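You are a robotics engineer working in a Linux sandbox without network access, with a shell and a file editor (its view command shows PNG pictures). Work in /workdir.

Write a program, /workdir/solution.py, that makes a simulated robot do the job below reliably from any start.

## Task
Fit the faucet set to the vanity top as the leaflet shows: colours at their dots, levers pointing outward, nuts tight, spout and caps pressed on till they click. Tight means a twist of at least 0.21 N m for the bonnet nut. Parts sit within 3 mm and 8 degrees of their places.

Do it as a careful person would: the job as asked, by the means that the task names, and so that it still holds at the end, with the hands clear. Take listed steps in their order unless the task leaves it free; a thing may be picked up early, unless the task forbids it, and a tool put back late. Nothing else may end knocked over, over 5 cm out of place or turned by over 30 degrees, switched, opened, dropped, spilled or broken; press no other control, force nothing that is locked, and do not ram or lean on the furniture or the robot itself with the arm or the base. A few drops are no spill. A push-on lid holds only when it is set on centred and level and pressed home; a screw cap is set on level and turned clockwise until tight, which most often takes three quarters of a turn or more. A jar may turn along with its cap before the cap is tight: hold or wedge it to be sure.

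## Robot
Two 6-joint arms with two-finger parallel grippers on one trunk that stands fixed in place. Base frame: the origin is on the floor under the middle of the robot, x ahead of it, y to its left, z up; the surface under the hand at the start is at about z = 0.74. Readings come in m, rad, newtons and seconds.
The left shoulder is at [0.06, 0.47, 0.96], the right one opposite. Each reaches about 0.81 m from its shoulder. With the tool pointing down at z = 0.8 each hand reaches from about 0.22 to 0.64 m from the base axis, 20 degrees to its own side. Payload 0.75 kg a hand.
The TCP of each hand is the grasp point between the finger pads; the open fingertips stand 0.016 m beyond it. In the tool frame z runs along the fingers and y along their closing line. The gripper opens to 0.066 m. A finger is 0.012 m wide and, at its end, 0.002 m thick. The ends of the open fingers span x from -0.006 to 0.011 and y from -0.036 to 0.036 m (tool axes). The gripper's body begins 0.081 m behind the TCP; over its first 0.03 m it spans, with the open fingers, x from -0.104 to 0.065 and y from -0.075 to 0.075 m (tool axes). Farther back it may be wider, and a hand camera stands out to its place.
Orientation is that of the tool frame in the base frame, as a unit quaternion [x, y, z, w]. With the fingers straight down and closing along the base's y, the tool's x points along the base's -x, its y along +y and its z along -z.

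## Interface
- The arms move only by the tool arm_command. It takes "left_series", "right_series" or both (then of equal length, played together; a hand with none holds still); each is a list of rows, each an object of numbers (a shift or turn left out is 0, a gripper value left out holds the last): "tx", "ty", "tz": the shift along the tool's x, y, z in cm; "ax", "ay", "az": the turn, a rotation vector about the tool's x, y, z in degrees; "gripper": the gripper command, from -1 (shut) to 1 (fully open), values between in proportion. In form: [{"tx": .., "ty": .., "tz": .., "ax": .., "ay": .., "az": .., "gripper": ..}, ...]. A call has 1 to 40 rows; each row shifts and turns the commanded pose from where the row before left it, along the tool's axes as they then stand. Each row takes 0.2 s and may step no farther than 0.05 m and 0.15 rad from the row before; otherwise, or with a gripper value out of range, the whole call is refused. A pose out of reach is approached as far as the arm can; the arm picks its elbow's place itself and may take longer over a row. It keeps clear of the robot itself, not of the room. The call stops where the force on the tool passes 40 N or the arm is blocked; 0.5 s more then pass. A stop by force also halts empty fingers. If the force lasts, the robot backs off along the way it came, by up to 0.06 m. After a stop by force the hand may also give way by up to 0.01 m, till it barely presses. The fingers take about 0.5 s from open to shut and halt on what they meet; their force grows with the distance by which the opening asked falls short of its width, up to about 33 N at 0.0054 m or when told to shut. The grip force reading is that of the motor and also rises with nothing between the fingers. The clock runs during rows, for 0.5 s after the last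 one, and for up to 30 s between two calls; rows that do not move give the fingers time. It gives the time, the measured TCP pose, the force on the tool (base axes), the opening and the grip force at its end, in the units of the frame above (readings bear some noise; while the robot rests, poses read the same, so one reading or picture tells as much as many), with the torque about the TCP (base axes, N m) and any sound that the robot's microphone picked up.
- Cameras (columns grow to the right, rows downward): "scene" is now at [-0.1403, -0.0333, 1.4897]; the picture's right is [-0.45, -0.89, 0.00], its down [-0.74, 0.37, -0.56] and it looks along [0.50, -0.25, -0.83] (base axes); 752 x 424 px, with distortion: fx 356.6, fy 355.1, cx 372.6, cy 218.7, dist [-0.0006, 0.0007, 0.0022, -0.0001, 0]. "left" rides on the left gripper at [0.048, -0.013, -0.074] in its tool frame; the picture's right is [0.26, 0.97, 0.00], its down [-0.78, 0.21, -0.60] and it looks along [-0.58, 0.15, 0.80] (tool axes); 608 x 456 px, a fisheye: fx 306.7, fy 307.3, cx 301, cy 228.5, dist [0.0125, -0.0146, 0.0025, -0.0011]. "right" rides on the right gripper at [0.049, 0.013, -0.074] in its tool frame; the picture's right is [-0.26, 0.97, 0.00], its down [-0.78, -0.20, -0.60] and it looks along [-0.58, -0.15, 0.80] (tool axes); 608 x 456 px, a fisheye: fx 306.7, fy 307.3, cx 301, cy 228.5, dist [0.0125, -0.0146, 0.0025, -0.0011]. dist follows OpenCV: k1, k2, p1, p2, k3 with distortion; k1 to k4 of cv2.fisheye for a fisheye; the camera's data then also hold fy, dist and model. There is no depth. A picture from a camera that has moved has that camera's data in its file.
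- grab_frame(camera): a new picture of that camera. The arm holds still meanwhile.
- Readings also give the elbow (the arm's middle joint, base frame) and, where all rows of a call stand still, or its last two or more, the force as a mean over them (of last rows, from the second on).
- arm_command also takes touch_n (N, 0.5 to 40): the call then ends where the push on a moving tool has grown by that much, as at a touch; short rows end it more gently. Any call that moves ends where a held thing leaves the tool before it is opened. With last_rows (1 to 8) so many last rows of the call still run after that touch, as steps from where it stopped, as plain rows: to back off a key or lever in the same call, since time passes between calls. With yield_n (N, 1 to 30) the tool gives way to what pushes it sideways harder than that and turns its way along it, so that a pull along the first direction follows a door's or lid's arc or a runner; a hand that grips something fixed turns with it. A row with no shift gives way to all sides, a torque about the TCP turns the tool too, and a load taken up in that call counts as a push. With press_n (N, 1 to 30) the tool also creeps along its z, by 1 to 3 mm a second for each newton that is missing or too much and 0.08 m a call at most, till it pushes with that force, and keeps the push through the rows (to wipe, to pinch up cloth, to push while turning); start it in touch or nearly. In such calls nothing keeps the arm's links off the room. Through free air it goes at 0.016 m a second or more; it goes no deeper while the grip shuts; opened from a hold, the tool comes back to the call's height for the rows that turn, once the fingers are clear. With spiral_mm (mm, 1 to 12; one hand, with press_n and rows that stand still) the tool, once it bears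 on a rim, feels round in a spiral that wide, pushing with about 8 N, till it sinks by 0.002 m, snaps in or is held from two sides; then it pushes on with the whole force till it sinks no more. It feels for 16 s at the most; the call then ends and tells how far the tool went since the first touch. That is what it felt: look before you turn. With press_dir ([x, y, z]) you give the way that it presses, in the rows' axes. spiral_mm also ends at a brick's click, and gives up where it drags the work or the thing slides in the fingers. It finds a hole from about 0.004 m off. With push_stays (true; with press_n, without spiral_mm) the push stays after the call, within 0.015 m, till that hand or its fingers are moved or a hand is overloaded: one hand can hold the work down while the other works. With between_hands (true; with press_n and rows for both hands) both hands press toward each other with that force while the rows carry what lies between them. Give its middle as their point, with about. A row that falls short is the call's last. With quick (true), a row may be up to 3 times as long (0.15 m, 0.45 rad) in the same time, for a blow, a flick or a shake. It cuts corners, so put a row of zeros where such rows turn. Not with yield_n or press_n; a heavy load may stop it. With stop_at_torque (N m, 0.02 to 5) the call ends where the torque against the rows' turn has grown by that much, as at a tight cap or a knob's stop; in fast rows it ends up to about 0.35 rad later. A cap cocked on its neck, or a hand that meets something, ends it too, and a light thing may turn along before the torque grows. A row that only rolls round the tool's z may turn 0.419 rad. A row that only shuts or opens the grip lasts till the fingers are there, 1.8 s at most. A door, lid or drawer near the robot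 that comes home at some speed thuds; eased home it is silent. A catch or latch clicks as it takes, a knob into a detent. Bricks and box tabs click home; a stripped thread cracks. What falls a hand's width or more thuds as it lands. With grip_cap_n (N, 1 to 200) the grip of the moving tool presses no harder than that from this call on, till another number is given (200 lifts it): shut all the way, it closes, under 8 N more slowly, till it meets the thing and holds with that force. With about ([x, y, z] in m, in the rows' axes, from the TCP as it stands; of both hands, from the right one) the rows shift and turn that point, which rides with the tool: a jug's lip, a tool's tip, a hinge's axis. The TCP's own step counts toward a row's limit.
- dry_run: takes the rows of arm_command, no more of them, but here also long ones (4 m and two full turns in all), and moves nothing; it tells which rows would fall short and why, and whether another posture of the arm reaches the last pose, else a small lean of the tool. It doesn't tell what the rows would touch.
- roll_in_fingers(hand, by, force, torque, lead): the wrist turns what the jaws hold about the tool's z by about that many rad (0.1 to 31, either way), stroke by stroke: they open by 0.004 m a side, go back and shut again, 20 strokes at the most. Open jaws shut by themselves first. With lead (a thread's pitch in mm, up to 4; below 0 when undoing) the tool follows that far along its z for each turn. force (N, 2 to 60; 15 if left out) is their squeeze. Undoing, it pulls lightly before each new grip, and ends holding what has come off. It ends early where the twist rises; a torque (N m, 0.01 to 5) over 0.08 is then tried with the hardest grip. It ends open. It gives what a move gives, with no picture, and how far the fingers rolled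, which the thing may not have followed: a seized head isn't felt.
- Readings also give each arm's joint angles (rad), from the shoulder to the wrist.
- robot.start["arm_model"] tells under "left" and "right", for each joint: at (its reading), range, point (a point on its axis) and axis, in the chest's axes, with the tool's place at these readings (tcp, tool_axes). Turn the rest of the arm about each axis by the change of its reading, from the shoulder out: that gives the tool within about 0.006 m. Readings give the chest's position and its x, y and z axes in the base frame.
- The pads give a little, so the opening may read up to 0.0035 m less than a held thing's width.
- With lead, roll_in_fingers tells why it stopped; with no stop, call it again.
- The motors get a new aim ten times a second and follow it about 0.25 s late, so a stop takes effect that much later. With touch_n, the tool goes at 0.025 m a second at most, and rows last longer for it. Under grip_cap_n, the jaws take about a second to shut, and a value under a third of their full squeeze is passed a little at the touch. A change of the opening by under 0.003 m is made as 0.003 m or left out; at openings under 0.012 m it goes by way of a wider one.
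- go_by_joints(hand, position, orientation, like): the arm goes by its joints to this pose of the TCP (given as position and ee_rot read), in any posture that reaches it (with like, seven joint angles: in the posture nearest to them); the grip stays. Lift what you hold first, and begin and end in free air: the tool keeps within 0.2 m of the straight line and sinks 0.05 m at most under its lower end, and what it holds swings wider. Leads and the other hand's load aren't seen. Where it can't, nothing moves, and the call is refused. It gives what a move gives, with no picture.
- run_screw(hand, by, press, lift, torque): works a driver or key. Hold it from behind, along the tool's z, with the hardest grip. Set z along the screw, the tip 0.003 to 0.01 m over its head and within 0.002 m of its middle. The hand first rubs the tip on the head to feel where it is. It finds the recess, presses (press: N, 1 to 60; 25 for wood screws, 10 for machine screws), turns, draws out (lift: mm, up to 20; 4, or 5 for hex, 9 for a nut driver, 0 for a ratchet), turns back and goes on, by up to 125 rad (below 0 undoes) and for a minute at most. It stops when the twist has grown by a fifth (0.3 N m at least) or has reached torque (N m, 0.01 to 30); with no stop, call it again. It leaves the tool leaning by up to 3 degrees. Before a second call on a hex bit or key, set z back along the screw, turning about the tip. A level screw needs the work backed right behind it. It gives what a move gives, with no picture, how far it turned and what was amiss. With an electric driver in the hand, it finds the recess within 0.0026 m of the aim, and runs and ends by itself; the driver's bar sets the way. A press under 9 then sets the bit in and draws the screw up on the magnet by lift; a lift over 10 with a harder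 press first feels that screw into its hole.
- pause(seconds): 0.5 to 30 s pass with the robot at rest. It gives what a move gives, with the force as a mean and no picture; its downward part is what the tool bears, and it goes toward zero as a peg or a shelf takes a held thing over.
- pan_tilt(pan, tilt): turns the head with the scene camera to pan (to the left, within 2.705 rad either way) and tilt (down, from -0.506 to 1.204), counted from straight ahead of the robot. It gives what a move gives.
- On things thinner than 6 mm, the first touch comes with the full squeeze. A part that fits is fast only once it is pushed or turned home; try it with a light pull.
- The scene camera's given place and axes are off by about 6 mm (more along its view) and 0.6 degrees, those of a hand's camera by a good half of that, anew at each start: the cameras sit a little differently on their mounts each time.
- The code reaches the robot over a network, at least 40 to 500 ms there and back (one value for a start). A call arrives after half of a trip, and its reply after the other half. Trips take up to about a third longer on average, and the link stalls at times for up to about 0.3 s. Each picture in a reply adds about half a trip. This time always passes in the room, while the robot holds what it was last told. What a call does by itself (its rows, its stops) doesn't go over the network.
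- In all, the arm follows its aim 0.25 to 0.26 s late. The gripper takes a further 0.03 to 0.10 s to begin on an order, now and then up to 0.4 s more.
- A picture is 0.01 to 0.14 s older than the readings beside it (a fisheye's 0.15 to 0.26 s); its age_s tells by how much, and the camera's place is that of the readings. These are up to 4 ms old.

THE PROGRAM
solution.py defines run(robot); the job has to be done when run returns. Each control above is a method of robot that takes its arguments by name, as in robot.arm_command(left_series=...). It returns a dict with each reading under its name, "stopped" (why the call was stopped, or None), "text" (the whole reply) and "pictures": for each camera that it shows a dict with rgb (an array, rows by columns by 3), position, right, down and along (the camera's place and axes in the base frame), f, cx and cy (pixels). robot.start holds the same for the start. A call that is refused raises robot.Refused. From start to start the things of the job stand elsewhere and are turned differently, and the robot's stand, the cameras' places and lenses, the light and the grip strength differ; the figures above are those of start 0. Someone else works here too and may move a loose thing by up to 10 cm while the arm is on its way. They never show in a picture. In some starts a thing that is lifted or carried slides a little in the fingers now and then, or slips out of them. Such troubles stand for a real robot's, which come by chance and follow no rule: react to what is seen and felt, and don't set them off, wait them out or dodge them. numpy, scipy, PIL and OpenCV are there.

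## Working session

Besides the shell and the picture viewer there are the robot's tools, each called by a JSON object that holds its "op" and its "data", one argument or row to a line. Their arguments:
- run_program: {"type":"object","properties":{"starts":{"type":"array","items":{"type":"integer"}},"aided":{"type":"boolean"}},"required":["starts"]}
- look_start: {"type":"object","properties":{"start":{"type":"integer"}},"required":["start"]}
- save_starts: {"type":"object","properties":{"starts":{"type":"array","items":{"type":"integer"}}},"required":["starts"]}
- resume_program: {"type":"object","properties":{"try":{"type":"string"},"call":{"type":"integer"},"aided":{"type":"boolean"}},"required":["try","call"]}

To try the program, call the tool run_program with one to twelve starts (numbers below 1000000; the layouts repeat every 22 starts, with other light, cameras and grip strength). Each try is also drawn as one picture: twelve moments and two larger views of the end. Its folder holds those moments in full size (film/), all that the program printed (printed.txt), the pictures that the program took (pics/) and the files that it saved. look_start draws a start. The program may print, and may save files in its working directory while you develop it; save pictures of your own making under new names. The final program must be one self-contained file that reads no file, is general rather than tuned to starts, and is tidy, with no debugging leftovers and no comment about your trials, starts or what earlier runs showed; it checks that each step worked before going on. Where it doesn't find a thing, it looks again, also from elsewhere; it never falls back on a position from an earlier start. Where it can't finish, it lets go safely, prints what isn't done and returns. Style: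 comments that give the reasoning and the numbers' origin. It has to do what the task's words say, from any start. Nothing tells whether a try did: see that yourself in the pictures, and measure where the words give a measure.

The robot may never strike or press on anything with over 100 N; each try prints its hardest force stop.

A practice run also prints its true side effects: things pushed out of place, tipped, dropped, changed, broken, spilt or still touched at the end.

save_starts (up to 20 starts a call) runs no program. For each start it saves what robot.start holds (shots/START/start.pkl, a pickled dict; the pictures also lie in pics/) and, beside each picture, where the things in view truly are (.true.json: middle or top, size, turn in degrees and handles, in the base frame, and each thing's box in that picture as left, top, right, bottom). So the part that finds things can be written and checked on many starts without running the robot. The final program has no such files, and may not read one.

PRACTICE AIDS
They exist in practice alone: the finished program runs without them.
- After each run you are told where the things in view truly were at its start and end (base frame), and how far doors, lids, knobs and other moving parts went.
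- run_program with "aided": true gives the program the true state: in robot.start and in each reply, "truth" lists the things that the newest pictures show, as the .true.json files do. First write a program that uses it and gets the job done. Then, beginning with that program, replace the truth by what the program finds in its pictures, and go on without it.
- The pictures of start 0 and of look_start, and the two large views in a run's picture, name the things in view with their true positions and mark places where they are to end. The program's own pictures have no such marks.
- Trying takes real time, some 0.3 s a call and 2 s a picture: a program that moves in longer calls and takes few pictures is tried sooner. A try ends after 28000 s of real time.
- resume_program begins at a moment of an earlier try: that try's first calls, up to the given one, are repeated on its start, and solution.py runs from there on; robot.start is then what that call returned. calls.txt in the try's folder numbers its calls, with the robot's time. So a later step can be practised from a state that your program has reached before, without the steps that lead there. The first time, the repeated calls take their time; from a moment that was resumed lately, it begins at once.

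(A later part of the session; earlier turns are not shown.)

```bash
cd /workdir && ls && wc -l src/*.py dev/*.py solution.py && cat solution.py
```

```text
dev
pics
runs
shots
solution.py
src
start0
    87 src/a_geom.py
   314 src/c_vision.py
   153 src/d_shapes.py
   289 src/e_arm.py
    51 src/f_room.py
   285 src/g_world.py
   134 src/k_plan.py
   309 src/m_job.py
    15 dev/a1.py
    18 dev/a10.py
     6 dev/a11.py
    40 dev/a2.py
    29 dev/a3.py
    16 dev/a4.py
    21 dev/a5.py
    36 dev/a6.py
    31 dev/a7.py
    11 dev/a8.py
    17 dev/a9.py
    20 dev/b1.py
    38 dev/b2.py
    11 dev/b3.py
    12 dev/b4.py
     7 dev/b5.py
    31 dev/b6.py
    24 dev/b7.py
    11 dev/b8.py
     9 dev/b9.py
    58 dev/ba.py
    31 dev/base.py
    23 dev/c1.py
    17 dev/c2.py
    20 dev/c3.py
    31 dev/cam.py
    11 dev/d1.py
     7 dev/d2.py
     9 dev/d3.py
     8 dev/d4.py
    13 dev/d5.py
     9 dev/d6.py
    16 dev/d7.py
    10 dev/e1.py
    18 dev/e2.py
    12 dev/e3.py
     5 dev/e4.py
    24 dev/e5.py
     9 dev/ed.py
    19 dev/ev.py
     6 dev/f.py
    27 dev/kin.py
    66 dev/lib.py
    15 dev/mont.py
    28 dev/rec.py
    53 dev/tr.py
     5 dev/v0.py
    37 dev/v1.py
    18 solution.py
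  2630 total
exec(open('/workdir/dev/lib.py').read());exec(open('/workdir/dev/tr.py').read())
def done(job,part,end):
    a=job.right;a.open();v=a.look();job.scene.sight_vanity(v);sh=job.scene.exposed(part);m=v.fit(sh,end,spread(.0015,.002,.05,1e-5 if part.kind.round else .1),reaches=(5,3,2,1.5,1.2));print('  done %.2f'%m.score,f1((m.pose.p-end.p)*1000),f1(end.twist_to(m.pose)[3:]/DEG),truth_near(end.p));keep(v,[(sh,m.pose)],'done')
    save_state(job,'done_%d.pkl'%TR['r'].n)
HOOK.update(down=lambda *a:0,done=done)
def run(robot):
    robot,st=begin(robot)
    try:
        job=Job(robot);job.survey();TR['go']=1;print(len(job.scene.parts),'parts',job.scene.vanity.pose.p);save_state(job,'done_%d.pkl'%robot.n);bad=[]
        for step in STEPS:
            if any(norm(step[1]-b)<.001 for b in bad): continue
            try: job.fit(*step)
            except (Trouble,ValueError) as e:
                trace('FAIL',e);bad.append(step[1])
                for a in job.arms:
                    if a.load: job.scene.parts.remove(a.load);a.load=None
                    if a.pose.p[2]<1.02: a.relax();a.open(a.opening+.02);a.follow(ascent(a,a.q,1.03));a.open();a.look()
    except Exception: trace('fail');traceback.print_exc(limit=-2,file=sys.stdout)
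```

```bash
cd /workdir && cat src/a_geom.py src/c_vision.py
```

```text
import itertools
import re

import cv2
import numpy as np
from scipy.linalg import block_diag
from scipy.spatial.transform import Rotation

MM = 0.001
DEG = np.pi / 180
EYE = np.eye(3)
X, Y, Z = EYE


# ---------------------------------------------------------------- geometry

def unit(v):
    v = np.asarray(v, float)
    return v / np.maximum(np.linalg.norm(v, axis=-1, keepdims=True), 1e-12)


def norm(v):
    return np.linalg.norm(v, axis=-1)


def turn(vector):
    """Rotation matrix of a rotation vector."""
    return cv2.Rodrigues(np.array(vector, float))[0]


def turn_of(matrix):
    return Rotation.from_matrix(matrix).as_rotvec()


def swing(a, b):
    """The shortest rotation that takes direction a to direction b."""
    axis = np.cross(a, b)
    return turn(unit(axis) * np.arctan2(norm(axis), np.dot(a, b)))


def heading(v):
    return np.arctan2(v[1], v[0])


def wrap(angle):
    return (angle + np.pi) % (2 * np.pi) - np.pi


class Pose:
    """A rigid placement; calling it carries points out of its frame."""

    def __init__(self, p=(0, 0, 0), R=EYE):
        self.p, self.R = np.array(p, float), np.array(R, float)

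    def __call__(self, points):
        return np.asarray(points, float) @ self.R.T + self.p

    def __matmul__(self, other):
        return Pose(self(other.p), self.R @ other.R)

    @property
    def inv(self):
        return Pose(-self.p @ self.R, self.R.T)

    @property
    def axis(self):
        return self.R[:, 2]

    def shifted(self, by):
        return Pose(self.p + by, self.R)

    def turned(self, R, about=None):
        about = self.p if about is None else about
        return Pose(about + R @ (self.p - about), R @ self.R)

    def nudged(self, twist):
        """Shifted by twist[:3] and turned by twist[3:], both in its own axes."""
        return self @ Pose(twist[:3], turn(twist[3:]))

    def twist_to(self, other):
        step = self.inv @ other
        return np.r_[step.p, turn_of(step.R)]


def hand_axes(yaw, tilt=0.0, lean=0.0):
    """Tool axes with the fingers down, tilted toward the heading yaw and leant to its left."""
    return turn(Z * yaw) @ turn(Y * (np.pi - tilt)) @ turn(X * -lean)
# ---------------------------------------------------------------- outlines

def circle(radius, height, angles):
    """Points and tangents of a level circle round the z axis."""
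    c, s = np.cos(angles), np.sin(angles)
    return np.c_[radius * c, radius * s, height + 0 * c], np.c_[-s, c, 0 * c]


def joined(outlines):
    return tuple(np.concatenate(column) for column in zip(*outlines))


class Lathe:
    """A solid of revolution, given by its section: (radius, height) in mm, anticlockwise."""
    CELL = 0.2 * MM

    def __init__(self, *section):
        self.section = np.array(section, float) * MM
        self.radius, self.top = self.section.max(0)
        self.bottom = self.section[:, 1].min()
        self.sides = np.roll(self.section, -1, 0) - self.section
        self.normals = unit(self.sides[:, ::-1] * [1, -1])
        cells = np.round((self.section - [0, self.bottom]) / self.CELL).astype(np.int32) + [0, 2]
        solid = np.zeros(cells.max(0)[::-1] + 3, np.uint8)
        cv2.fillPoly(solid, [cells.astype(np.int32)], 1)
        self.solid = cv2.erode(solid, np.ones((3, 3), np.uint8)).astype(bool)

    def hides(self, points, eye):
        """Which points are behind this solid, seen from the eye."""
        size = np.hypot(self.radius, (self.top - self.bottom) / 2) + MM
        hidden = norm(np.cross(Z * (self.top + self.bottom) / 2 - eye, unit(points - eye))) < size
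        steps = np.r_[0.6:12:0.8, 12:130:1.8] * MM
        along = points[hidden, None] + unit(eye - points[hidden])[:, None] * steps[:, None]
        rows = np.clip((along[..., 2] - self.bottom) / self.CELL + 2.5, 0, len(self.solid) - 1)
        columns = np.minimum(norm(along[..., :2]) / self.CELL + 0.5, self.solid.shape[1] - 1)
        hidden[hidden] = self.solid[rows.astype(int), columns.astype(int)].any(1)
        return hidden

    def outline(self, eye, spacing):
        """Points and tangents of the rims and flanks that show as edges from the eye."""
        away, bearing = max(norm(eye[:2]), 1e-6), heading(eye)
        pieces = []
        for i, (r, h) in enumerate(self.section):
            before, after = self.normals[i - 1], self.normals[i]
            if r > 0:
                angles = np.linspace(0, 2 * np.pi, max(10, int(6.3 * r / spacing)), endpoint=False)
                sight = np.c_[away * np.cos(angles) - r, np.full(len(angles), eye[2] - h)]
                front, back = sight @ before > 0, sight @ after > 0
                # A bend of under 40 degrees shows only where it is the silhouette.
                shown = (front | back) if before @ after < np.cos(40 * DEG) else front != back
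                pieces.append(circle(r, h, angles[shown] + bearing))
            if abs(after[0]) > 0.05 and r + self.sides[i, 0] / 2 > 0:
                grazing = (r - after[1] * (eye[2] - h) / after[0]) / away
                for angle in np.arccos(grazing) * np.array([1, -1]) if abs(grazing) < 1 else ():
                    plane = np.array([[np.cos(angle + bearing), np.sin(angle + bearing), 0], Z])
                    start, side = self.section[i] @ plane, self.sides[i] @ plane
                    count = round(norm(np.cross(side, unit(eye - start))) / spacing)
                    shares = (np.arange(count)[:, None] + 0.5) / max(count, 1)
                    pieces.append((start + shares * side, np.tile(unit(side), (count, 1))))
        points, tangents = joined(pieces)
        shown = ~self.hides(points, eye)
        return points[shown], tangents[shown]

    def hull(self):
        angles = np.arange(16) * np.pi / 8
        return np.concatenate([circle(r, h, angles)[0] for r, h in self.section])


class Wire:
    """Fixed edges: points with their tangents."""

    def __init__(self, *pieces):
        self.points, self.tangents = joined(pieces)

    def outline(self, eye, spacing):
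        return self.points, self.tangents

    def hull(self):
        return self.points


def line(a, b, count):
    return np.linspace(a, b, count), np.tile(unit(np.subtract(b, a)), (count, 1))


class Slab:
    """A flat top with rounded edges, which show sharply only on the sides away from the eye."""

    def __init__(self, corners):
        self.sides = list(zip(corners, np.roll(corners, -1, 0)))

    def hull(self):
        return np.array([corner * [1, 1, level] for corner, _ in self.sides for level in (0, 1)])

    def outline(self, eye, spacing):
        return joined(line(0.95 * a + 0.05 * b, 0.05 * a + 0.95 * b, 20)
                      for a, b in self.sides if np.cross(unit(b - a), eye - a)[2] > 0.01)


class Tube:
    """A bent round bar, given by points (x, y, z, radius) of its middle line in mm."""

    def __init__(self, *knots):
        self.knots = np.array(knots, float) * MM
        self.way = np.r_[0, np.cumsum(norm(np.diff(self.knots[:, :3], axis=0)))]

    def stations(self, spacing):
        way = np.linspace(0, self.way[-1], max(3, int(self.way[-1] / spacing)))
        return np.transpose([np.interp(way, self.way, column) for column in self.knots.T])

    def hides(self, points, eye):
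        stations = self.stations(3 * MM)
        rays, middle = unit(points - eye), stations[:, :3] - eye
        along = rays @ middle.T
        inside = (stations[:, 3] - 0.5 * MM) ** 2 - (norm(middle) ** 2 - along ** 2)
        return ((inside > 0) & (along - np.sqrt(abs(inside)) < norm(points - eye)[:, None])).any(1)

    def outline(self, eye, spacing):
        stations = self.stations(2 * spacing)
        middle = stations[:, :3]
        tangents = unit(np.gradient(middle, axis=0))
        across = np.cross(tangents, unit(eye - middle))
        shown = norm(across) > 0.4
        flanks = [middle + sign * stations[:, 3:] * unit(across) for sign in (1, -1)]
        return joined((flank[shown], tangents[shown]) for flank in flanks)

    def hull(self):
        return np.concatenate([self.knots[:, :3] + way * self.knots[:, 3:] for way in (*EYE, *-EYE)])


class Group:
    """Shapes, each with its offset; the solids among them hide the rest."""

    def __init__(self, *members):
        self.members = [(shape, np.array(offset, float)) for shape, offset in members]

    def outline(self, eye, spacing):
        pieces = []
        for index, (shape, offset) in enumerate(self.members):
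            points, tangents = shape.outline(eye - offset, spacing)
            points = points + offset
            for other, (solid, place) in enumerate(self.members):
                if other != index and hasattr(solid, 'hides'):
                    shown = ~solid.hides(points - place, eye - place)
                    points, tangents = points[shown], tangents[shown]
            pieces.append((points, tangents))
        return joined(pieces)

    def hides(self, points, eye):
        return np.any([solid.hides(points - place, eye - place)
                       for solid, place in self.members if hasattr(solid, 'hides')], 0)

    def hull(self):
        return np.concatenate([shape.hull() + offset for shape, offset in self.members])


class Exposed:
    """What shows of a shape that is sunk in up to some height and stands among other solids,
    which are given with their poses in its frame."""

    def __init__(self, shape, height, solids=()):
        self.shape, self.height, self.solids = shape, height, solids

    def outline(self, eye, spacing):
        points, tangents = self.shape.outline(eye, spacing)
        shown = points[:, 2] > self.height
        for solid, pose in self.solids:
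            shown[shown] = ~solid.hides(pose.inv(points[shown]), pose.inv(eye))
        return points[shown], tangents[shown]


# ---------------------------------------------------------------- pictures

class Match:
    """A shape laid over a picture: its pose, the share of its outline that lies on edges,
    the share that is in view, and the information (inverse covariance) on its twist."""

    def __init__(self, pose, score=0.0, seen=0.0, information=np.zeros((6, 6))):
        self.pose, self.score, self.seen, self.information = pose, score, seen, information


class View:
    """A picture of a hand's fisheye, with the pose of the camera."""

    def __init__(self, picture, camera=None):
        self.camera = camera
        self.focal = np.array([picture['f'], picture['fy']])
        self.centre = np.array([picture['cx'], picture['cy']])
        self.angles = np.linspace(0, 1.5, 400)
        self.radii = self.angles * np.polyval(np.r_[picture['dist'][::-1], 1], self.angles ** 2)
        # Blur mixes light, not grey values, so edges lie true in the squared picture.
        light = cv2.GaussianBlur(picture['rgb'].astype(np.float32) ** 2, (0, 0), 0.7)
        self.rgb = np.sqrt(light).astype(np.uint8)
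        # Brightness and two colour differences; colour counts more, as shadows don't change it.
        mixed = light @ np.float32([[1 / 3, 1 / 3, 1 / 3], [0.8, 0, -0.8], [-0.5, 1, -0.5]]).T
        to_grey = 0.5 / np.sqrt(cv2.GaussianBlur(mixed[..., 0], (0, 0), 5) + 400)[..., None]
        # The slopes are in 32nds of a grey value per pixel.
        self.slopes = [np.int16(cv2.Scharr(mixed, -1, *order) * to_grey) for order in ((1, 0), (0, 1))]
        self.grain = max(20, float(np.median(norm(self.slopes[0][20:200:2, 100:500:2]))))
        self.clear = np.zeros(self.rgb.shape[:2], np.uint8)
        cv2.circle(self.clear, tuple(self.centre.astype(int)), 332, 1, -1)   # the lens's image circle
        self.clear[:3] = self.clear[-3:] = self.clear[:, :3] = self.clear[:, -3:] = 0

    @property
    def pose(self):
        return self.camera

    def project(self, points):
        local = self.pose.inv(points)
        angle = np.arctan2(norm(local[..., :2]), local[..., 2])
        radius = np.interp(angle, self.angles, self.radii)
        return self.centre + self.focal * unit(local[..., :2]) * radius[..., None]

    def rays(self, pixels):
        flat = (np.asarray(pixels, float) - self.centre) / self.focal
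        angle = np.interp(norm(flat), self.radii, self.angles)[..., None]
        return np.concatenate([unit(flat) * np.sin(angle), np.cos(angle)], -1) @ self.pose.R.T

    def on_level(self, pixels, height):
        rays = self.rays(pixels)
        return self.pose.p + rays * (height - self.pose.p[2]) / np.minimum(rays[..., 2:], -1e-3)

    @staticmethod
    def sample(image, pixels, how=cv2.INTER_LINEAR):
        flat = np.asarray(pixels, np.float32).reshape(-1, 2)
        count = len(flat)
        flat = np.resize(flat, (count // 1000 + 1, 1000, 2))   # remap takes no very long rows
        values = cv2.remap(image, flat, None, how).reshape(-1, *image.shape[2:])
        return values[:count].reshape(*pixels.shape[:-1], *image.shape[2:])

    def shows(self, pixels):
        return self.sample(self.clear, pixels, cv2.INTER_NEAREST) > 0

    def cover(self, points, margin=3):
        """Marks what lies behind the convex hull of these points as not seen."""
        hull = cv2.convexHull(np.round(self.project(points)).astype(np.int32))
        cv2.fillConvexPoly(self.clear, hull, 0)
        cv2.polylines(self.clear, [hull], True, 0, 2 * margin)

    def outline(self, shape, pose, pixels_apart=2.5):
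        """The shape's edge points (in its own frame), their pixels and the normals there."""
        eye = pose.inv(self.pose.p)
        points, tangents = shape.outline(eye, pixels_apart * norm(eye) / self.focal[0])
        pixels = self.project(pose(points))
        along = unit(self.project(pose(points + 0.1 * MM * tangents)) - pixels)
        return points, pixels, along[:, ::-1] * [1, -1]

    def contrast(self, pixels, normals):
        """How steeply the picture changes across an edge, less how it changes along it."""
        dx, dy = (self.sample(slope, pixels) for slope in self.slopes)
        nx, ny = normals[..., :1].astype(np.float32), normals[..., 1:].astype(np.float32)
        across = norm(dx * nx + dy * ny)
        return across, np.maximum(across - norm(dx * ny - dy * nx), 0)

    def edgeness(self, contrast):
        """From 0 for grain to 1 for a clear edge, so that no glint outweighs a whole rim."""
        return contrast ** 2 / (contrast ** 2 + (2.5 * self.grain) ** 2)

    def tally(self, shape, pose, shifts):
        """For each shift of the shape, how many points of its outline lie on edges, and out of how many."""
        points, _, normals = self.outline(shape, pose, 3.5)
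        every = max(1, len(points) // 120)
        pixels = self.project(pose(points[::every]) + shifts[:, None])
        shown = self.shows(pixels)
        edges = self.edgeness(self.contrast(pixels, normals[::every])[1]) * shown
        return edges.sum(1), shown.sum(1) + 0.2 * shown.shape[1] + 1

    def slide(self, shape, pose, shifts):
        return pose.shifted(shifts[np.divide(*self.tally(shape, pose, shifts)).argmax()])

    def fit(self, shape, pose, doubt, prior=None, reaches=(3, 2, 1.5, 1.2)):
        """Pulls the outline onto the nearest edges. The doubt is the covariance of the twist
        from the prior pose; the reaches tell how many pixels each round searches."""
        prior, stiffness = prior or pose, np.linalg.inv(doubt)
        for reach in reaches:
            points, pixels, normals = self.outline(shape, pose)
            shown = self.shows(pixels)
            if shown.sum() < 8:
                return Match(pose)
            points, pixels, normals = points[shown], pixels[shown], normals[shown]
            steps = np.arange(-np.ceil(2 * reach), np.ceil(2 * reach) + 0.1, 0.5)
            across, contrast = self.contrast(pixels[:, None] + steps[:, None] * normals[:, None],
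                                             normals[:, None])
            low, mid, high = across[:, :-4], across[:, 2:-2], across[:, 4:]
            peak = (mid >= across[:, 1:-3]) & (mid > across[:, 3:-1])
            offsets = steps[2:-2] + np.clip((high - low) / np.maximum(4 * mid - 2 * low - 2 * high, 1e-6),
                                            -0.5, 0.5)
            strength = peak * self.edgeness(contrast[:, 2:-2])
            appeal = strength * np.sqrt(mid) * np.exp(-0.5 * (offsets / reach) ** 2)
            best = np.arange(len(points)), appeal.argmax(1)
            offsets, strength = offsets[best], strength[best]
            weights = strength / (1 + (2 * offsets / reach) ** 2)
            slopes = np.transpose([((self.project(pose.nudged(step)(points)) - pixels) * normals).sum(1)
                                   for step in np.eye(6) * 1e-5]) / 1e-5
            # Neighbouring edge points share their errors, so each counts as good to a pixel only.
            information = slopes.T @ (slopes * weights[:, None])
            pull = slopes.T @ (weights * offsets) + stiffness @ pose.twist_to(prior)
            twist = np.linalg.solve(information + stiffness, pull)
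            pose = pose.nudged(twist)
        score = np.mean(strength * np.exp(-0.5 * (offsets - slopes @ twist) ** 2))
        return Match(pose, score, shown.mean(), information)


def grid(reach, step, u=X, v=Y):
    """Shifts that fill a disc in the plane of u and v."""
    ticks = np.arange(-int(reach / step), int(reach / step) + 1) * step
    a, b = (m.ravel() for m in np.meshgrid(ticks, ticks))
    inside = np.hypot(a, b) <= reach
    return a[inside, None] * u + b[inside, None] * v


def spread(level, height, tilt=1e-5, yaw=1e-5):
    """The covariance of a twist, from its standard deviations."""
    return np.diag([level, level, height, tilt, tilt, yaw]) ** 2
```

```bash
cd /workdir && cat src/d_shapes.py src/e_arm.py
```

```text
# ---------------------------------------------------------------- the things of the job

TABLE = 0.74
DECK = TABLE + 85 * MM
TIGHT = 0.21   # N m

# Places on the vanity top. Its frame has the origin at the foot of the spout's shank,
# x toward the back and y to the left.
SHANK = np.zeros(3)
VALVES = np.array([(0, 101.6, 0), (0, -101.6, 0)]) * MM
DOTS = np.array([(-11, 152.3, 0), (-11, -152.3, 0)]) * MM
GUIDE = np.array([39, 0, 0]) * MM
DRAIN = np.array([-118.5, 0, -50]) * MM
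CORNERS = np.array([(51.8, 210.4, -2.5), (-228, 210.4, -2.5), (-228, -210.4, -2.5), (51.8, -210.4, -2.5)]) * MM


def box(xs, ys, zs):
    return np.array(list(itertools.product(xs, ys, zs))) * MM


def oblong(length, width, height):
    return box((length / 2, -length / 2), (width / 2, -width / 2), [height])[[0, 2, 3, 1]]


def disc(radius, count):
    return circle(radius * MM, 0, np.arange(count) * 2 * np.pi / count)


def stub(bore, radius, height):
    return Lathe((bore, 0), (17.5, 0), (17.5, 2), (radius, 2), (radius, height), (bore, height))


DECK_MARKS = [(Slab(CORNERS), SHANK), (Wire(disc(8, 16)), DOTS[0]), (Wire(disc(8, 16)), DOTS[1])]
VANITY = Group(*DECK_MARKS, (Wire(disc(27, 36), disc(15.6, 24)), DRAIN), (stub(4.7, 7.75, 44), SHANK),
               (stub(8.8, 12, 28), VALVES[0]), (stub(8.8, 12, 28), VALVES[1]),
               (Lathe((5.5, 0), (6.7, 0), (6.7, 30), (5.5, 30)), GUIDE))

RIMS = [box(xs, ys, [0]) for xs, ys in (((-66, 52), (-210, 210)), ((-228, -171), (-210, 210)),
                                        ((-228, 52), (108, 210)), ((-228, 52), (-210, -108)))]
BASIN = box((-171, -66), (-108, 108), [-50])
# The leaflet is an A3 sheet that leans back on a prop. The robot's stand overhangs the table.
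SHEET = np.array([(-66, 208, 2), (66, 208, 268), (66, -208, 268), (-66, -208, 2)]) * MM
LEAFLET = np.r_[box((-85, 100), (-220, 220), [0]), box((50, 80), (-220, 220), [280])]
STAND = box((-300, 178), (-625, 625), (740, 860))

CLOTH, BLACK, GREY, WHITE, WOOD, BRASS, RED, BLUE = (1 << bit for bit in range(8))


def band(radius, height):
    return disc(radius, 12)[0] + Z * height * MM


class Kind:
    """A sort of part. Its origin is on its axis, at its foot. The looks are pairs of colours
    and of the points on and beside it that have them."""

    def __init__(self, name, shape, looks, round_=True, holds=()):
        self.name, self.shape, self.round, self.holds = name, shape, round_, holds
        self.looks = looks + [(kind.looks[-1][0], seat(kind.looks[-1][1])) for kind, seat in holds]
        self.points = shape.hull()
        self.top = self.points[:, 2].max()


# The sections are measured in close-ups of the parts.
CARTRIDGE_SHAPE = Lathe((0, 0), (8, 0), (8, 22), (10.5, 22), (10.5, 25.5), (6.5, 25.5), (6.5, 44.5), (4.4, 44.5),
                        (4.4, 72), (0, 72))
CAP_SHAPE = Lathe((0, 0), (9, 0), (9, 11.3), (7.1, 13.3), (0, 13.3))
CARTRIDGES = [Kind(f'{name} cartridge', CARTRIDGE_SHAPE, [(colour, band(3, 36))])
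              for name, colour in (('red', RED), ('blue', BLUE))]
CAPS = [Kind(f'{name} cap', CAP_SHAPE, [(colour, band(4, 9)), (CLOTH, band(20, 0))])
        for name, colour in (('red', RED), ('blue', BLUE))]
NUT = Kind('bonnet nut', Lathe((12.5, 0), (16.1, 0), (16.1, 17.6), (7, 17.9), (7, 16), (12.5, 16)),
           [(BRASS, band(11, 15)), (CLOTH, band(28, 0))])
RING = Kind('base ring', Lathe((18.4, 0), (26.4, 0), (26.4, 7.6), (18.4, 7.6)),
            [(BLACK, band(22.5, 6)), (CLOTH, band(8, 0)), (CLOTH, band(36, 0))])
SLEEVE = Kind('seal sleeve', Lathe((8.8, 0), (12.1, 0), (12.1, 17), (8.8, 17)),
              [(WHITE, band(10.5, 15)), (CLOTH, band(24, 0))])
BELL = Kind('handle bell', Lathe((22, 0), (25.6, 0), (25.6, 8.9), (23.3, 11), (21.5, 16), (20, 28), (17.7, 35),
                                 (13.8, 40), (11.8, 44), (11.8, 46), (6.8, 46), (6.8, 41), (17, 28)),
            [(GREY | WHITE, band(9.5, 45)), (BLACK | CLOTH, band(2, 45)), (CLOTH, band(38, 0))])
STOPPER = Kind('drain stopper', Lathe((0, 0), (14.8, 0), (14.8, 18.6), (6.8, 18.6), (6.8, 30.4), (17.5, 30.4),
                                      (17.5, 33.1), (19, 33.1), (19, 42.4), (16.6, 44.9), (0, 44.9)),
               [(GREY | WHITE, band(13, 45)), (GREY | WHITE, band(2, 45)), (CLOTH, band(38, 0))])
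PIN = Kind('lift pin', Lathe((0, 0), (2.45, 0), (2.45, 74), (6.5, 74), (6.5, 86.2), (4.5, 88.2), (0, 88.2)),
           [(GREY | WHITE, band(2, 81))])
LEVER = Kind('lever', Group((Lathe((4.5, 0), (11.8, 0), (11.7, 15.8), (4.5, 15.8)), SHANK),
                            (Tube((13, 0, 11, 4.6), (30, 0, 10.6, 5.1), (50, 0, 11.4, 5.2), (67, 0, 8.5, 5.7)), SHANK)),
             [(GREY | WHITE, band(8, 15)), (GREY | WHITE, box(range(20, 70, 5), [0], [12]))], round_=False)
SPOUT = Kind('spout', Group((Lathe((0, 0), (25.3, 0), (25.3, 1.5), (20.3, 8), (18.4, 16), (16.3, 35), (13.5, 60),
                                   (12.5, 83), (9, 90), (4, 93), (0, 93.5)), SHANK),
                            (Tube(*[(45.8 * (1 - np.cos(a)), 0, 83 + 45.8 * np.sin(a), 12.5 - 0.7 * a)
                                    for a in np.linspace(0, 150, 11) * DEG]), SHANK)),
             [(GREY | WHITE, box(range(25, 70, 5), [0], [126]))], round_=False)
# The holders, and where on them the parts come.
BLOCK = Kind('drilled block', Slab(oblong(180, 60, 28)), [(WOOD, box(range(-80, 81, 20), (-22, 22), [27]))],
             round_=False, holds=[(kind, Pose((x * MM, 0, 6 * MM)))
                                  for kind, x in ((CARTRIDGES[0], -60), (PIN, 0), (CARTRIDGES[1], 60))])
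BOARD = Kind('peg board', Slab(oblong(190, 140, 17.5)), [(WOOD, box(range(-84, 85, 21), (-60, 0, 60), [18]))],
             round_=False, holds=[(LEVER, Pose(np.array([-70, y, 18]) * MM)) for y in (-40, 40)]
             + [(SPOUT, Pose(np.array([60, 40, 18]) * MM, turn(-Z * np.pi / 2)))])


class Grip:
    """How a round stretch of a part is gripped: at what height and width (mm), with what squeeze
    (N), how far beyond the TCP (mm), and at which angles of the hand to the part (degrees)."""

    def __init__(self, height, width, force, depth, aside=0.0, axis=Z, play=16,
                 yaws=(0,), tilts=range(-48, 49, 8), leans=(0,)):
        self.point, self.axis, self.width, self.force = np.array([aside, 0, height]) * MM, axis, width * MM, force
        self.pad, self.gape = np.array([4, 0, depth]) * MM, min((width + play) * MM, OPEN)
        self.angles = np.array(list(itertools.product(yaws, tilts, leans))) * DEG

    def grasp(self, *angles):
        """The hand's pose in the frame of the part."""
        R = hand_axes(*angles)
        return Pose(self.point - R @ self.pad, R)

    def grasps(self, kind):
        """All grasps in which the part keeps short of the hand's body."""
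        grasps = (self.grasp(*angles) for angles in self.angles)
        return [grasp for grasp in grasps if grasp.inv(kind.points)[:, 2].min() > -70 * MM]


OPEN = 66 * MM
HARDEST = 200   # the grip cap that leaves the full squeeze
# The squeeze is no harder than the weight asks for: hard fingers flick away what slips from
# them. Ring and sleeve are rubber and have to stay round. The spout hangs from its neck.
NUT_GRIP = Grip(10, 32.2, 10, 9)
GRIPS = {**dict.fromkeys(CARTRIDGES, [Grip(39, 13, 14, 10)]), NUT: [NUT_GRIP],
         RING: [Grip(4.5, 52.8, 3, 13)], SLEEVE: [Grip(11, 24.2, 6, 12)], BELL: [Grip(22, 42.5, 14, 10)],
         LEVER: [Grip(9, 23.6, 20, 11, yaws=(0, -15, 15, -30, 30, 180, 165, 195, 150, 210)),
                 Grip(10.7, 10, 25, 12, aside=26, axis=X, play=11, yaws=(0, 180), tilts=(-16, 0, 16),
                      leans=(-28, -20, 20, 28))],
         **dict.fromkeys(CAPS, [Grip(8, 18, 8, 12)]), STOPPER: [Grip(38, 38, 12, 12)], PIN: [Grip(80, 13, 12, 9)],
         SPOUT: [Grip(109, 27, HARDEST, 2, aside=8.3, yaws=(0, 180))]}
# Slender parts would topple if set down, so they change hands: the giver's grips and the taker's.
ASLANT = (-56, -48, -40, 48, 56, 64, 70)
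RELAYS = {PIN: ([Grip(40, 4.9, 12, 7, tilts=ASLANT)], GRIPS[PIN]),
          **dict.fromkeys(CARTRIDGES, ([Grip(37, 13, 14, 9, tilts=ASLANT)], [Grip(63, 8.8, 20, 9)]))}


class Fit:
    """Heights (mm) of a part's foot over its place: when it is home, when it is only set on,
    when the close fit begins, and when it is clear of all that stands there."""

    def __init__(self, *heights):
        self.home, self.rest, self.gate, self.clear = np.array(heights) * MM


FITS = {**dict.fromkeys(CARTRIDGES, Fit(6, 6, 28, 28)), NUT: Fit(19, 24, 35, 79), RING: Fit(0, 0, 3, 79),
        SLEEVE: Fit(4.5, 4.5, 44, 44), BELL: Fit(8, 8, 10, 79), LEVER: Fit(54, 54, 79, 79),
        **dict.fromkeys(CAPS, Fit(70.3, 71.5, 79, 79)), STOPPER: Fit(-27.5, -27.5, 0, 0), PIN: Fit(0, 0, 30, 30),
        SPOUT: Fit(6, 7.5, 44, 44)}
# ---------------------------------------------------------------- arms

class Trouble(Exception):
    """A step didn't work; it may be tried again."""


ROW = 0.2   # seconds
# The joints act as springs with friction. How far each gives (rad per N m), and the torque at
# which it starts to move backward and forward, are measured in free air.
GIVE = np.array([0.008, 0.0064, 0.0052, 0.012, 0.012, 0.03])
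FRICTION = np.array([[-0.3, -1.9, -1.35, -0.08, -0.3, -0.04], [0.3, 1.15, 1.35, 0.08, 0.3, 0.04]])
BEARING = GIVE * FRICTION[1] * [0, 1, 0, 0, 0, 0]   # the lead with which the hand is about to sink
PITCHING = np.array([0, 1, 1, 0, 1, 0], bool)   # the joints whose torque stands out from the noise
# How far the true arm may differ from its model: six joint zeros, two link lengths, and the
# twists of its foot and of its hand.
ARM_DOUBT = block_diag(np.diag(np.repeat([0.7, 2.2], 3) * DEG) ** 2, np.eye(2) * (2 * MM) ** 2,
                       spread(6 * MM, 2 * MM, 0.3 * DEG), spread(1 * MM, 1.5 * MM, 0.3 * DEG))
# Silhouette edges of a finger and corners of its blade and root, in mm in the tool frame with y
# counted from its gripping face; triangulated from the hand cameras at several openings.
FINGER_EDGES = (((-0.5, 0.0, 17.5), (-22.8, 6.1, -44.5), 24), ((9.0, 0.3, 16.1), (3.6, 0.1, 15.8), 6),
                ((8.7, 2.7, 15.9), (16.4, 18.4, -22.0), 24))
FINGER_BLADE = np.array([(11, 0, 16), (1.5, 0, 16), (10, 2.5, 16), (22, 5.5, -38), (20, 24.5, -37),
                         (-25, 6.6, -51), (-25, 25, -51)]) * MM
FINGER_ROOT = np.array([(x, y, z) for y in (6.5, 25) for x, z in
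                        ((22, -39), (27, -43), (28, -49), (21, -59), (20, -81), (-20, -81), (-25, -53))]) * MM


def fingers(points, opening):
    return [(points + Y * opening / 2) * [1, side, 1] for side in (1, -1)]


def about_y(angle):
    c, s = np.cos(angle), np.sin(angle)
    return np.array([[c, 0, s], [0, 1, 0], [-s, 0, c]])


def about_z(angle):
    c, s = np.cos(angle), np.sin(angle)
    return np.array([[c, -s, 0], [s, c, 0], [0, 0, 1]])


class Chain:
    """Kinematics of a turning foot, shoulder, elbow and three-axis wrist, with their errors."""

    def __init__(self, shoulder, lengths, crook, errors):
        self.zeros = errors[:6]
        self.upper, self.fore = lengths[:2] + errors[6:8]
        self.crook = crook
        self.foot = Pose(shoulder).nudged(errors[8:14])
        self.hand = Pose(Z * lengths[2]).nudged(errors[14:20])
        self.from_foot, self.from_hand = self.foot.inv, self.hand.inv

    def pose(self, joints):
        q = joints + self.zeros
        plane = about_z(q[0])
        forearm = plane @ about_y(q[1] + q[2])
        wrist = plane @ about_y(q[1] + self.crook)[:, 2] * self.upper + forearm[:, 2] * self.fore
        return self.foot @ Pose(wrist, forearm @ about_z(q[3]) @ about_y(q[4]) @ about_z(q[5])) @ self.hand

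    def joints(self, pose, like=np.zeros(6)):
        """The elbow-up joint angles for a tool pose, or None if it is too far. Of the wrist's two
        ways to bend, it takes the one that is more like the given posture."""
        wrist = self.from_foot @ pose @ self.from_hand
        far = norm(wrist.p)
        if not 0.12 < far < self.upper + self.fore:
            return None
        slope = np.arccos(wrist.p[2] / far)
        upper = slope - np.arccos((far ** 2 + self.upper ** 2 - self.fore ** 2) / (2 * far * self.upper))
        fore = slope + np.arccos((far ** 2 + self.fore ** 2 - self.upper ** 2) / (2 * far * self.fore))
        R = (about_z(heading(wrist.p)) @ about_y(fore)).T @ wrist.R
        way = 1 if np.cos(heading(R[:, 2]) - like[3]) > 0 else -1
        return np.array([heading(wrist.p), upper - self.crook, fore - upper + self.crook, heading(way * R[:, 2]),
                         way * np.arccos(np.clip(R[2, 2], -1, 1)), heading(way * R[2] * [-1, 1, 0])]) - self.zeros

    def jacobian(self, joints, point=(0, 0, 0)):
        """Shift of a point of the tool and turn of the tool, per turn of each joint."""
        here = self.pose(joints)
        moved = [self.pose(joints + step) for step in np.eye(6) * 1e-5]
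        return np.transpose([np.r_[m(point) - here(point), turn_of(m.R @ here.R.T)] for m in moved]) / 1e-5


def camera_of(picture):
    axes = Rotation.from_matrix(np.c_[picture['right'], picture['down'], picture['along']])
    return Pose(picture['position'], axes.as_matrix())


class Arm:
    """One arm with its hand and camera. Poses are true ones, as far as calibration knows them."""

    def __init__(self, robot, side):
        self.robot, self.side = robot, side
        model = robot.start['arm_model'][side]
        self.signs = np.ones(6) if side == 'right' else np.array([-1, 1, 1, -1, 1, -1])
        self.limits = np.delete(model['range'], 2, 0).T
        shoulder, elbow, wrist = np.array(model['point'])[[1, 3, 5]]
        self.shoulder = shoulder + robot.start['chest position']
        outward = about_z(self.signs[0] * model['at'][0])[:, 0]
        crook = np.arctan2((elbow - shoulder) @ outward, (elbow - shoulder)[2]) - model['at'][1]
        self.build = self.shoulder, norm([elbow - shoulder, wrist - elbow, model['tcp'] - wrist]), crook
        self.errors = np.zeros(len(ARM_DOUBT))
        self.nominal = self.chain = Chain(*self.build, self.errors)
        self.drift = np.zeros(6)   # the way each joint was last driven, or 0 if that isn't known
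        self.load = self.held = self.grip = None   # the part in hand, its pose there, and the grip on it
        self.heard = ''
        self.read(robot.start)
        self.mount = self.read_mount = self.pose.inv @ camera_of(robot.start['pictures'][side])

    def read(self, reply):
        self.reply = reply
        reading = {key[len(self.side) + 1:]: value for key, value in reply.items() if key.startswith(self.side)}
        # The joints and the turn read to about 0.6 mrad, the position to 0.08 mm: all are merged.
        q = np.delete(reading['joint angles'], 2) * self.signs
        pose, weights = self.nominal.pose(q), np.repeat([0.6 / 0.08, 1], 3)
        off = np.r_[reading['position'] - pose.p, turn_of(Rotation.from_quat(reading['ee_rot']).as_matrix() @ pose.R.T)]
        slopes = self.nominal.jacobian(q) * weights[:, None]
        self.q = q + np.linalg.solve(slopes.T @ slopes + np.eye(6), slopes.T @ (off * weights))
        self.force = np.array(reading.get('mean force', reading['force']))
        self.torque, self.opening = np.array(reading['ft_torque']), reading['gripper_width']
        self.heard += ' '.join(re.findall('heard:.*', reply['text']))

    @property
    def pose(self):
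        return self.chain.pose(self.q)

    def bearing(self, point):
        return heading(np.asarray(point) - self.shoulder)

    def reach(self, pose, margin=0.0, like=np.zeros(6)):
        """Joint angles for the pose, if it keeps this far (rad) from stops and singular postures."""
        q = self.chain.joints(pose, like)
        if q is None or q[2] < self.chain.crook + 0.1 + 2 * margin or abs(q[4]) < 0.1 + margin:
            return None
        return q if np.all((q > self.limits[0] + 0.03 + margin) & (q < self.limits[1] - 0.03 - margin)) else None

    def effort(self):
        """What each motor exerts beyond gravity. The force reading is reckoned from just that."""
        axes = self.nominal.jacobian(self.q, self.nominal.from_hand.p)
        felt = -np.r_[self.force @ axes[:3, :3], self.torque @ axes[3:, 3:]]
        return np.where(PITCHING, felt, 0.7 * self.drift * FRICTION[1])

    def aim(self):
        """Where the motors aim. Against an obstacle they stiffen to over twice their free rate."""
        effort = self.effort()
        free = np.clip(effort, *1.7 * FRICTION)
        return self.q + GIVE * (free + 0.4 * (effort - free))

    def push(self):
        """How hard the shoulder bears down at the hand, beyond its own friction."""
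        return (self.effort()[1] - FRICTION[1, 1]) / norm((self.pose.p - self.shoulder)[:2])

    def send(self, rows, **options):
        for first in range(0, len(rows), 40):
            series = {self.side + '_series': rows[first:first + 40]}
            self.read(self.robot.arm_command(**series, **options))
            if self.reply['stopped']:
                break
        return self.reply['stopped']

    def drive(self, aims, rest=2, **options):
        """Takes the motors' aim through these joint angles; the first is where it stands now."""
        poses = [self.nominal.pose(aim) for aim in aims]
        rows = []
        for a, b in zip(poses, poses[1:]):
            twist = a.twist_to(b)
            count = int(max(norm(twist[:3]) / 0.048, norm(twist[3:]) / 0.145)) + 1
            for i in range(count):
                step = np.r_[twist[:3] @ turn(twist[3:] * i / count) * 100, twist[3:] / DEG] / count
                rows.append(dict(zip(('tx', 'ty', 'tz', 'ax', 'ay', 'az'), step.tolist())))
        stopped = self.send(rows + [{'tz': 0.0}] * rest, **options)
        if stopped and not options:
            raise Trouble(f'the {self.side} hand was stopped: {stopped}')
        return stopped

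    def follow(self, path, steady=False, **options):
        """Takes the joints along a path, each aim leading by what that joint's friction needs.
        In a steady move, a joint that goes on as before is taken to have its lead already."""
        effort, last, aims = np.clip(self.effort(), *1.7 * FRICTION), self.q, [self.aim()]
        kept = (aims[0] - last - GIVE * effort) * steady
        for q in path:
            way = np.sign(q - last) * (np.abs(q - last) > 0.0007)
            starts = (way != 0) & ((way != self.drift) | (not steady))
            effort = np.where(starts, np.where(way > 0, FRICTION[1], FRICTION[0]) * (0.7 if steady else 1), effort)
            last, self.drift = np.where(way, q, last), np.where(way, way, self.drift)
            aims.append(last + GIVE * effort + kept)
        return self.drive(aims, **options)

    def line(self, start, goal, speed):
        """Joint angles, a row apart, along a straight line."""
        twist = start.twist_to(goal)
        count = int(max(norm(twist[:3]) / (ROW * speed), norm(twist[3:]) / 0.1)) + 1
        path = [self.reach(start.nudged(twist * (i + 1) / count), like=self.q) for i in range(count)]
        if any(q is None for q in path):
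            raise Trouble(f'the {self.side} hand cannot reach')
        return path

    def sweep(self, start, end, speed=0.17):
        """Joint angles, a row apart, with all joints turning evenly."""
        places = [self.chain.pose(q).p for q in np.linspace(start, end, 5)]
        count = int(max(norm(np.diff(places, axis=0)).sum() / (ROW * speed), norm((end - start)[3:]) / 0.125)) + 2
        return list(np.linspace(start, end, count)[1:])

    def move(self, goal, speed=0.08, **options):
        return self.follow(self.line(self.pose, goal, speed), **options)

    def veer(self, aside, point):
        """The turn of the joints that shifts a point of the tool aside. That is left to the
        wrist, which has far less friction than shoulder and elbow."""
        slopes = self.chain.jacobian(self.q, point)[:2] * [0, 0, 0, 1, 1, 0]
        return np.linalg.solve(slopes.T @ slopes + 0.003 * np.eye(6), slopes.T @ aside[:2])

    def inch(self, step, aside, point):
        path = self.line(self.pose, self.pose.shifted(step), 0.015)
        self.follow(path + self.veer(aside, point), steady=True)

    def bear(self, more, aside, point):
        """Adds so many newtons to a plumb push at a point of the tool. Aiming lower instead
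        would tip the hand, as the wrist would go on while the shoulder is held up."""
        aim, levers = self.aim(), self.chain.jacobian(self.q, point)[2]
        self.drive([aim, aim - 0.6 * GIVE * levers * more + self.veer(aside, point)], rest=1)

    def ease(self, goal, point):
        """Comes down to the goal from above, so that the friction stays the same, and steers a
        point of the tool onto its place."""
        for above in (12 * MM, 9 * MM):
            off = goal(point) - self.pose(point)
            if norm(off[:2]) > 2.5 * MM or off[2] < -above - 6 * MM or norm(self.pose.twist_to(goal)[3:]) > 1.2 * DEG:
                self.move(goal.shifted(Z * above))
        for _ in range(8):
            off = goal(point) - self.pose(point)
            trace('ease', self, off)
            if off[2] > -1 * MM or self.push() > 7:
                break
            self.inch(Z * max(off[2], -4 * MM), 0.7 * off, point)

    def relax(self):
        """Takes the strain out of the joints, so that the hand won't jump when it lets go."""
        self.drive([self.aim(), self.q + BEARING / 2])

    def open(self, opening=OPEN):
        self.send([{'gripper': float(min(2 * opening / OPEN - 1, 1))}] + [{'tz': 0.0}] * 2)

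    def shut(self, force):
        self.send([{'gripper': -1.0}] + [{'tz': 0.0}] * 3, grip_cap_n=float(force))

    def nudge(self, change):
        self.errors = self.errors + change
        self.chain = Chain(*self.build, self.errors)

    def snap(self):
        picture = self.robot.grab_frame(camera=self.side)['pictures'][self.side]
        return picture, self.nominal.joints(camera_of(picture) @ self.read_mount.inv, self.q), self.opening

    def find_mount(self, snaps):
        """Finds how the camera sits from where the fingers show. In the mean of several pictures
        they alone stay sharp."""
        picture, _, opening = snaps[0]
        mean = np.sqrt(np.mean([snap[0]['rgb'].astype(np.float32) ** 2 for snap in snaps], 0))
        view = View({**picture, 'rgb': mean}, self.mount)
        view.grain = 100
        edges = Wire(*[line(*ends, count) for a, b, count in FINGER_EDGES
                       for ends in fingers(np.array([a, b]) * MM, opening)])
        match = view.fit(edges, Pose(), spread(3 * MM, 3 * MM, 0.2 * DEG, 0.2 * DEG),
                         reaches=(20, 14, 10, 6, 4, 2, 1.5, 1.2))
        if match.score < 0.6:
            raise Trouble(f'the {self.side} camera does not show the fingers')
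        self.mount = match.pose.inv @ self.mount

    def look(self):
        return HandView(self, *self.snap())


class HandView(View):
    """A picture with the fingers masked, whose pose keeps up with the arm's calibration."""

    def __init__(self, arm, picture, q, opening):
        super().__init__(picture)
        self.arm, self.q, self.opening, self.chain = arm, q, opening, None
        for corners in fingers(FINGER_BLADE, opening) + fingers(FINGER_ROOT, opening):
            self.cover(self.hand(corners))

    @property
    def hand(self):
        return self.arm.chain.pose(self.q)

    @property
    def pose(self):
        if self.chain is not self.arm.chain:
            self.chain, self.camera = self.arm.chain, self.hand @ self.arm.mount
        return self.camera
```

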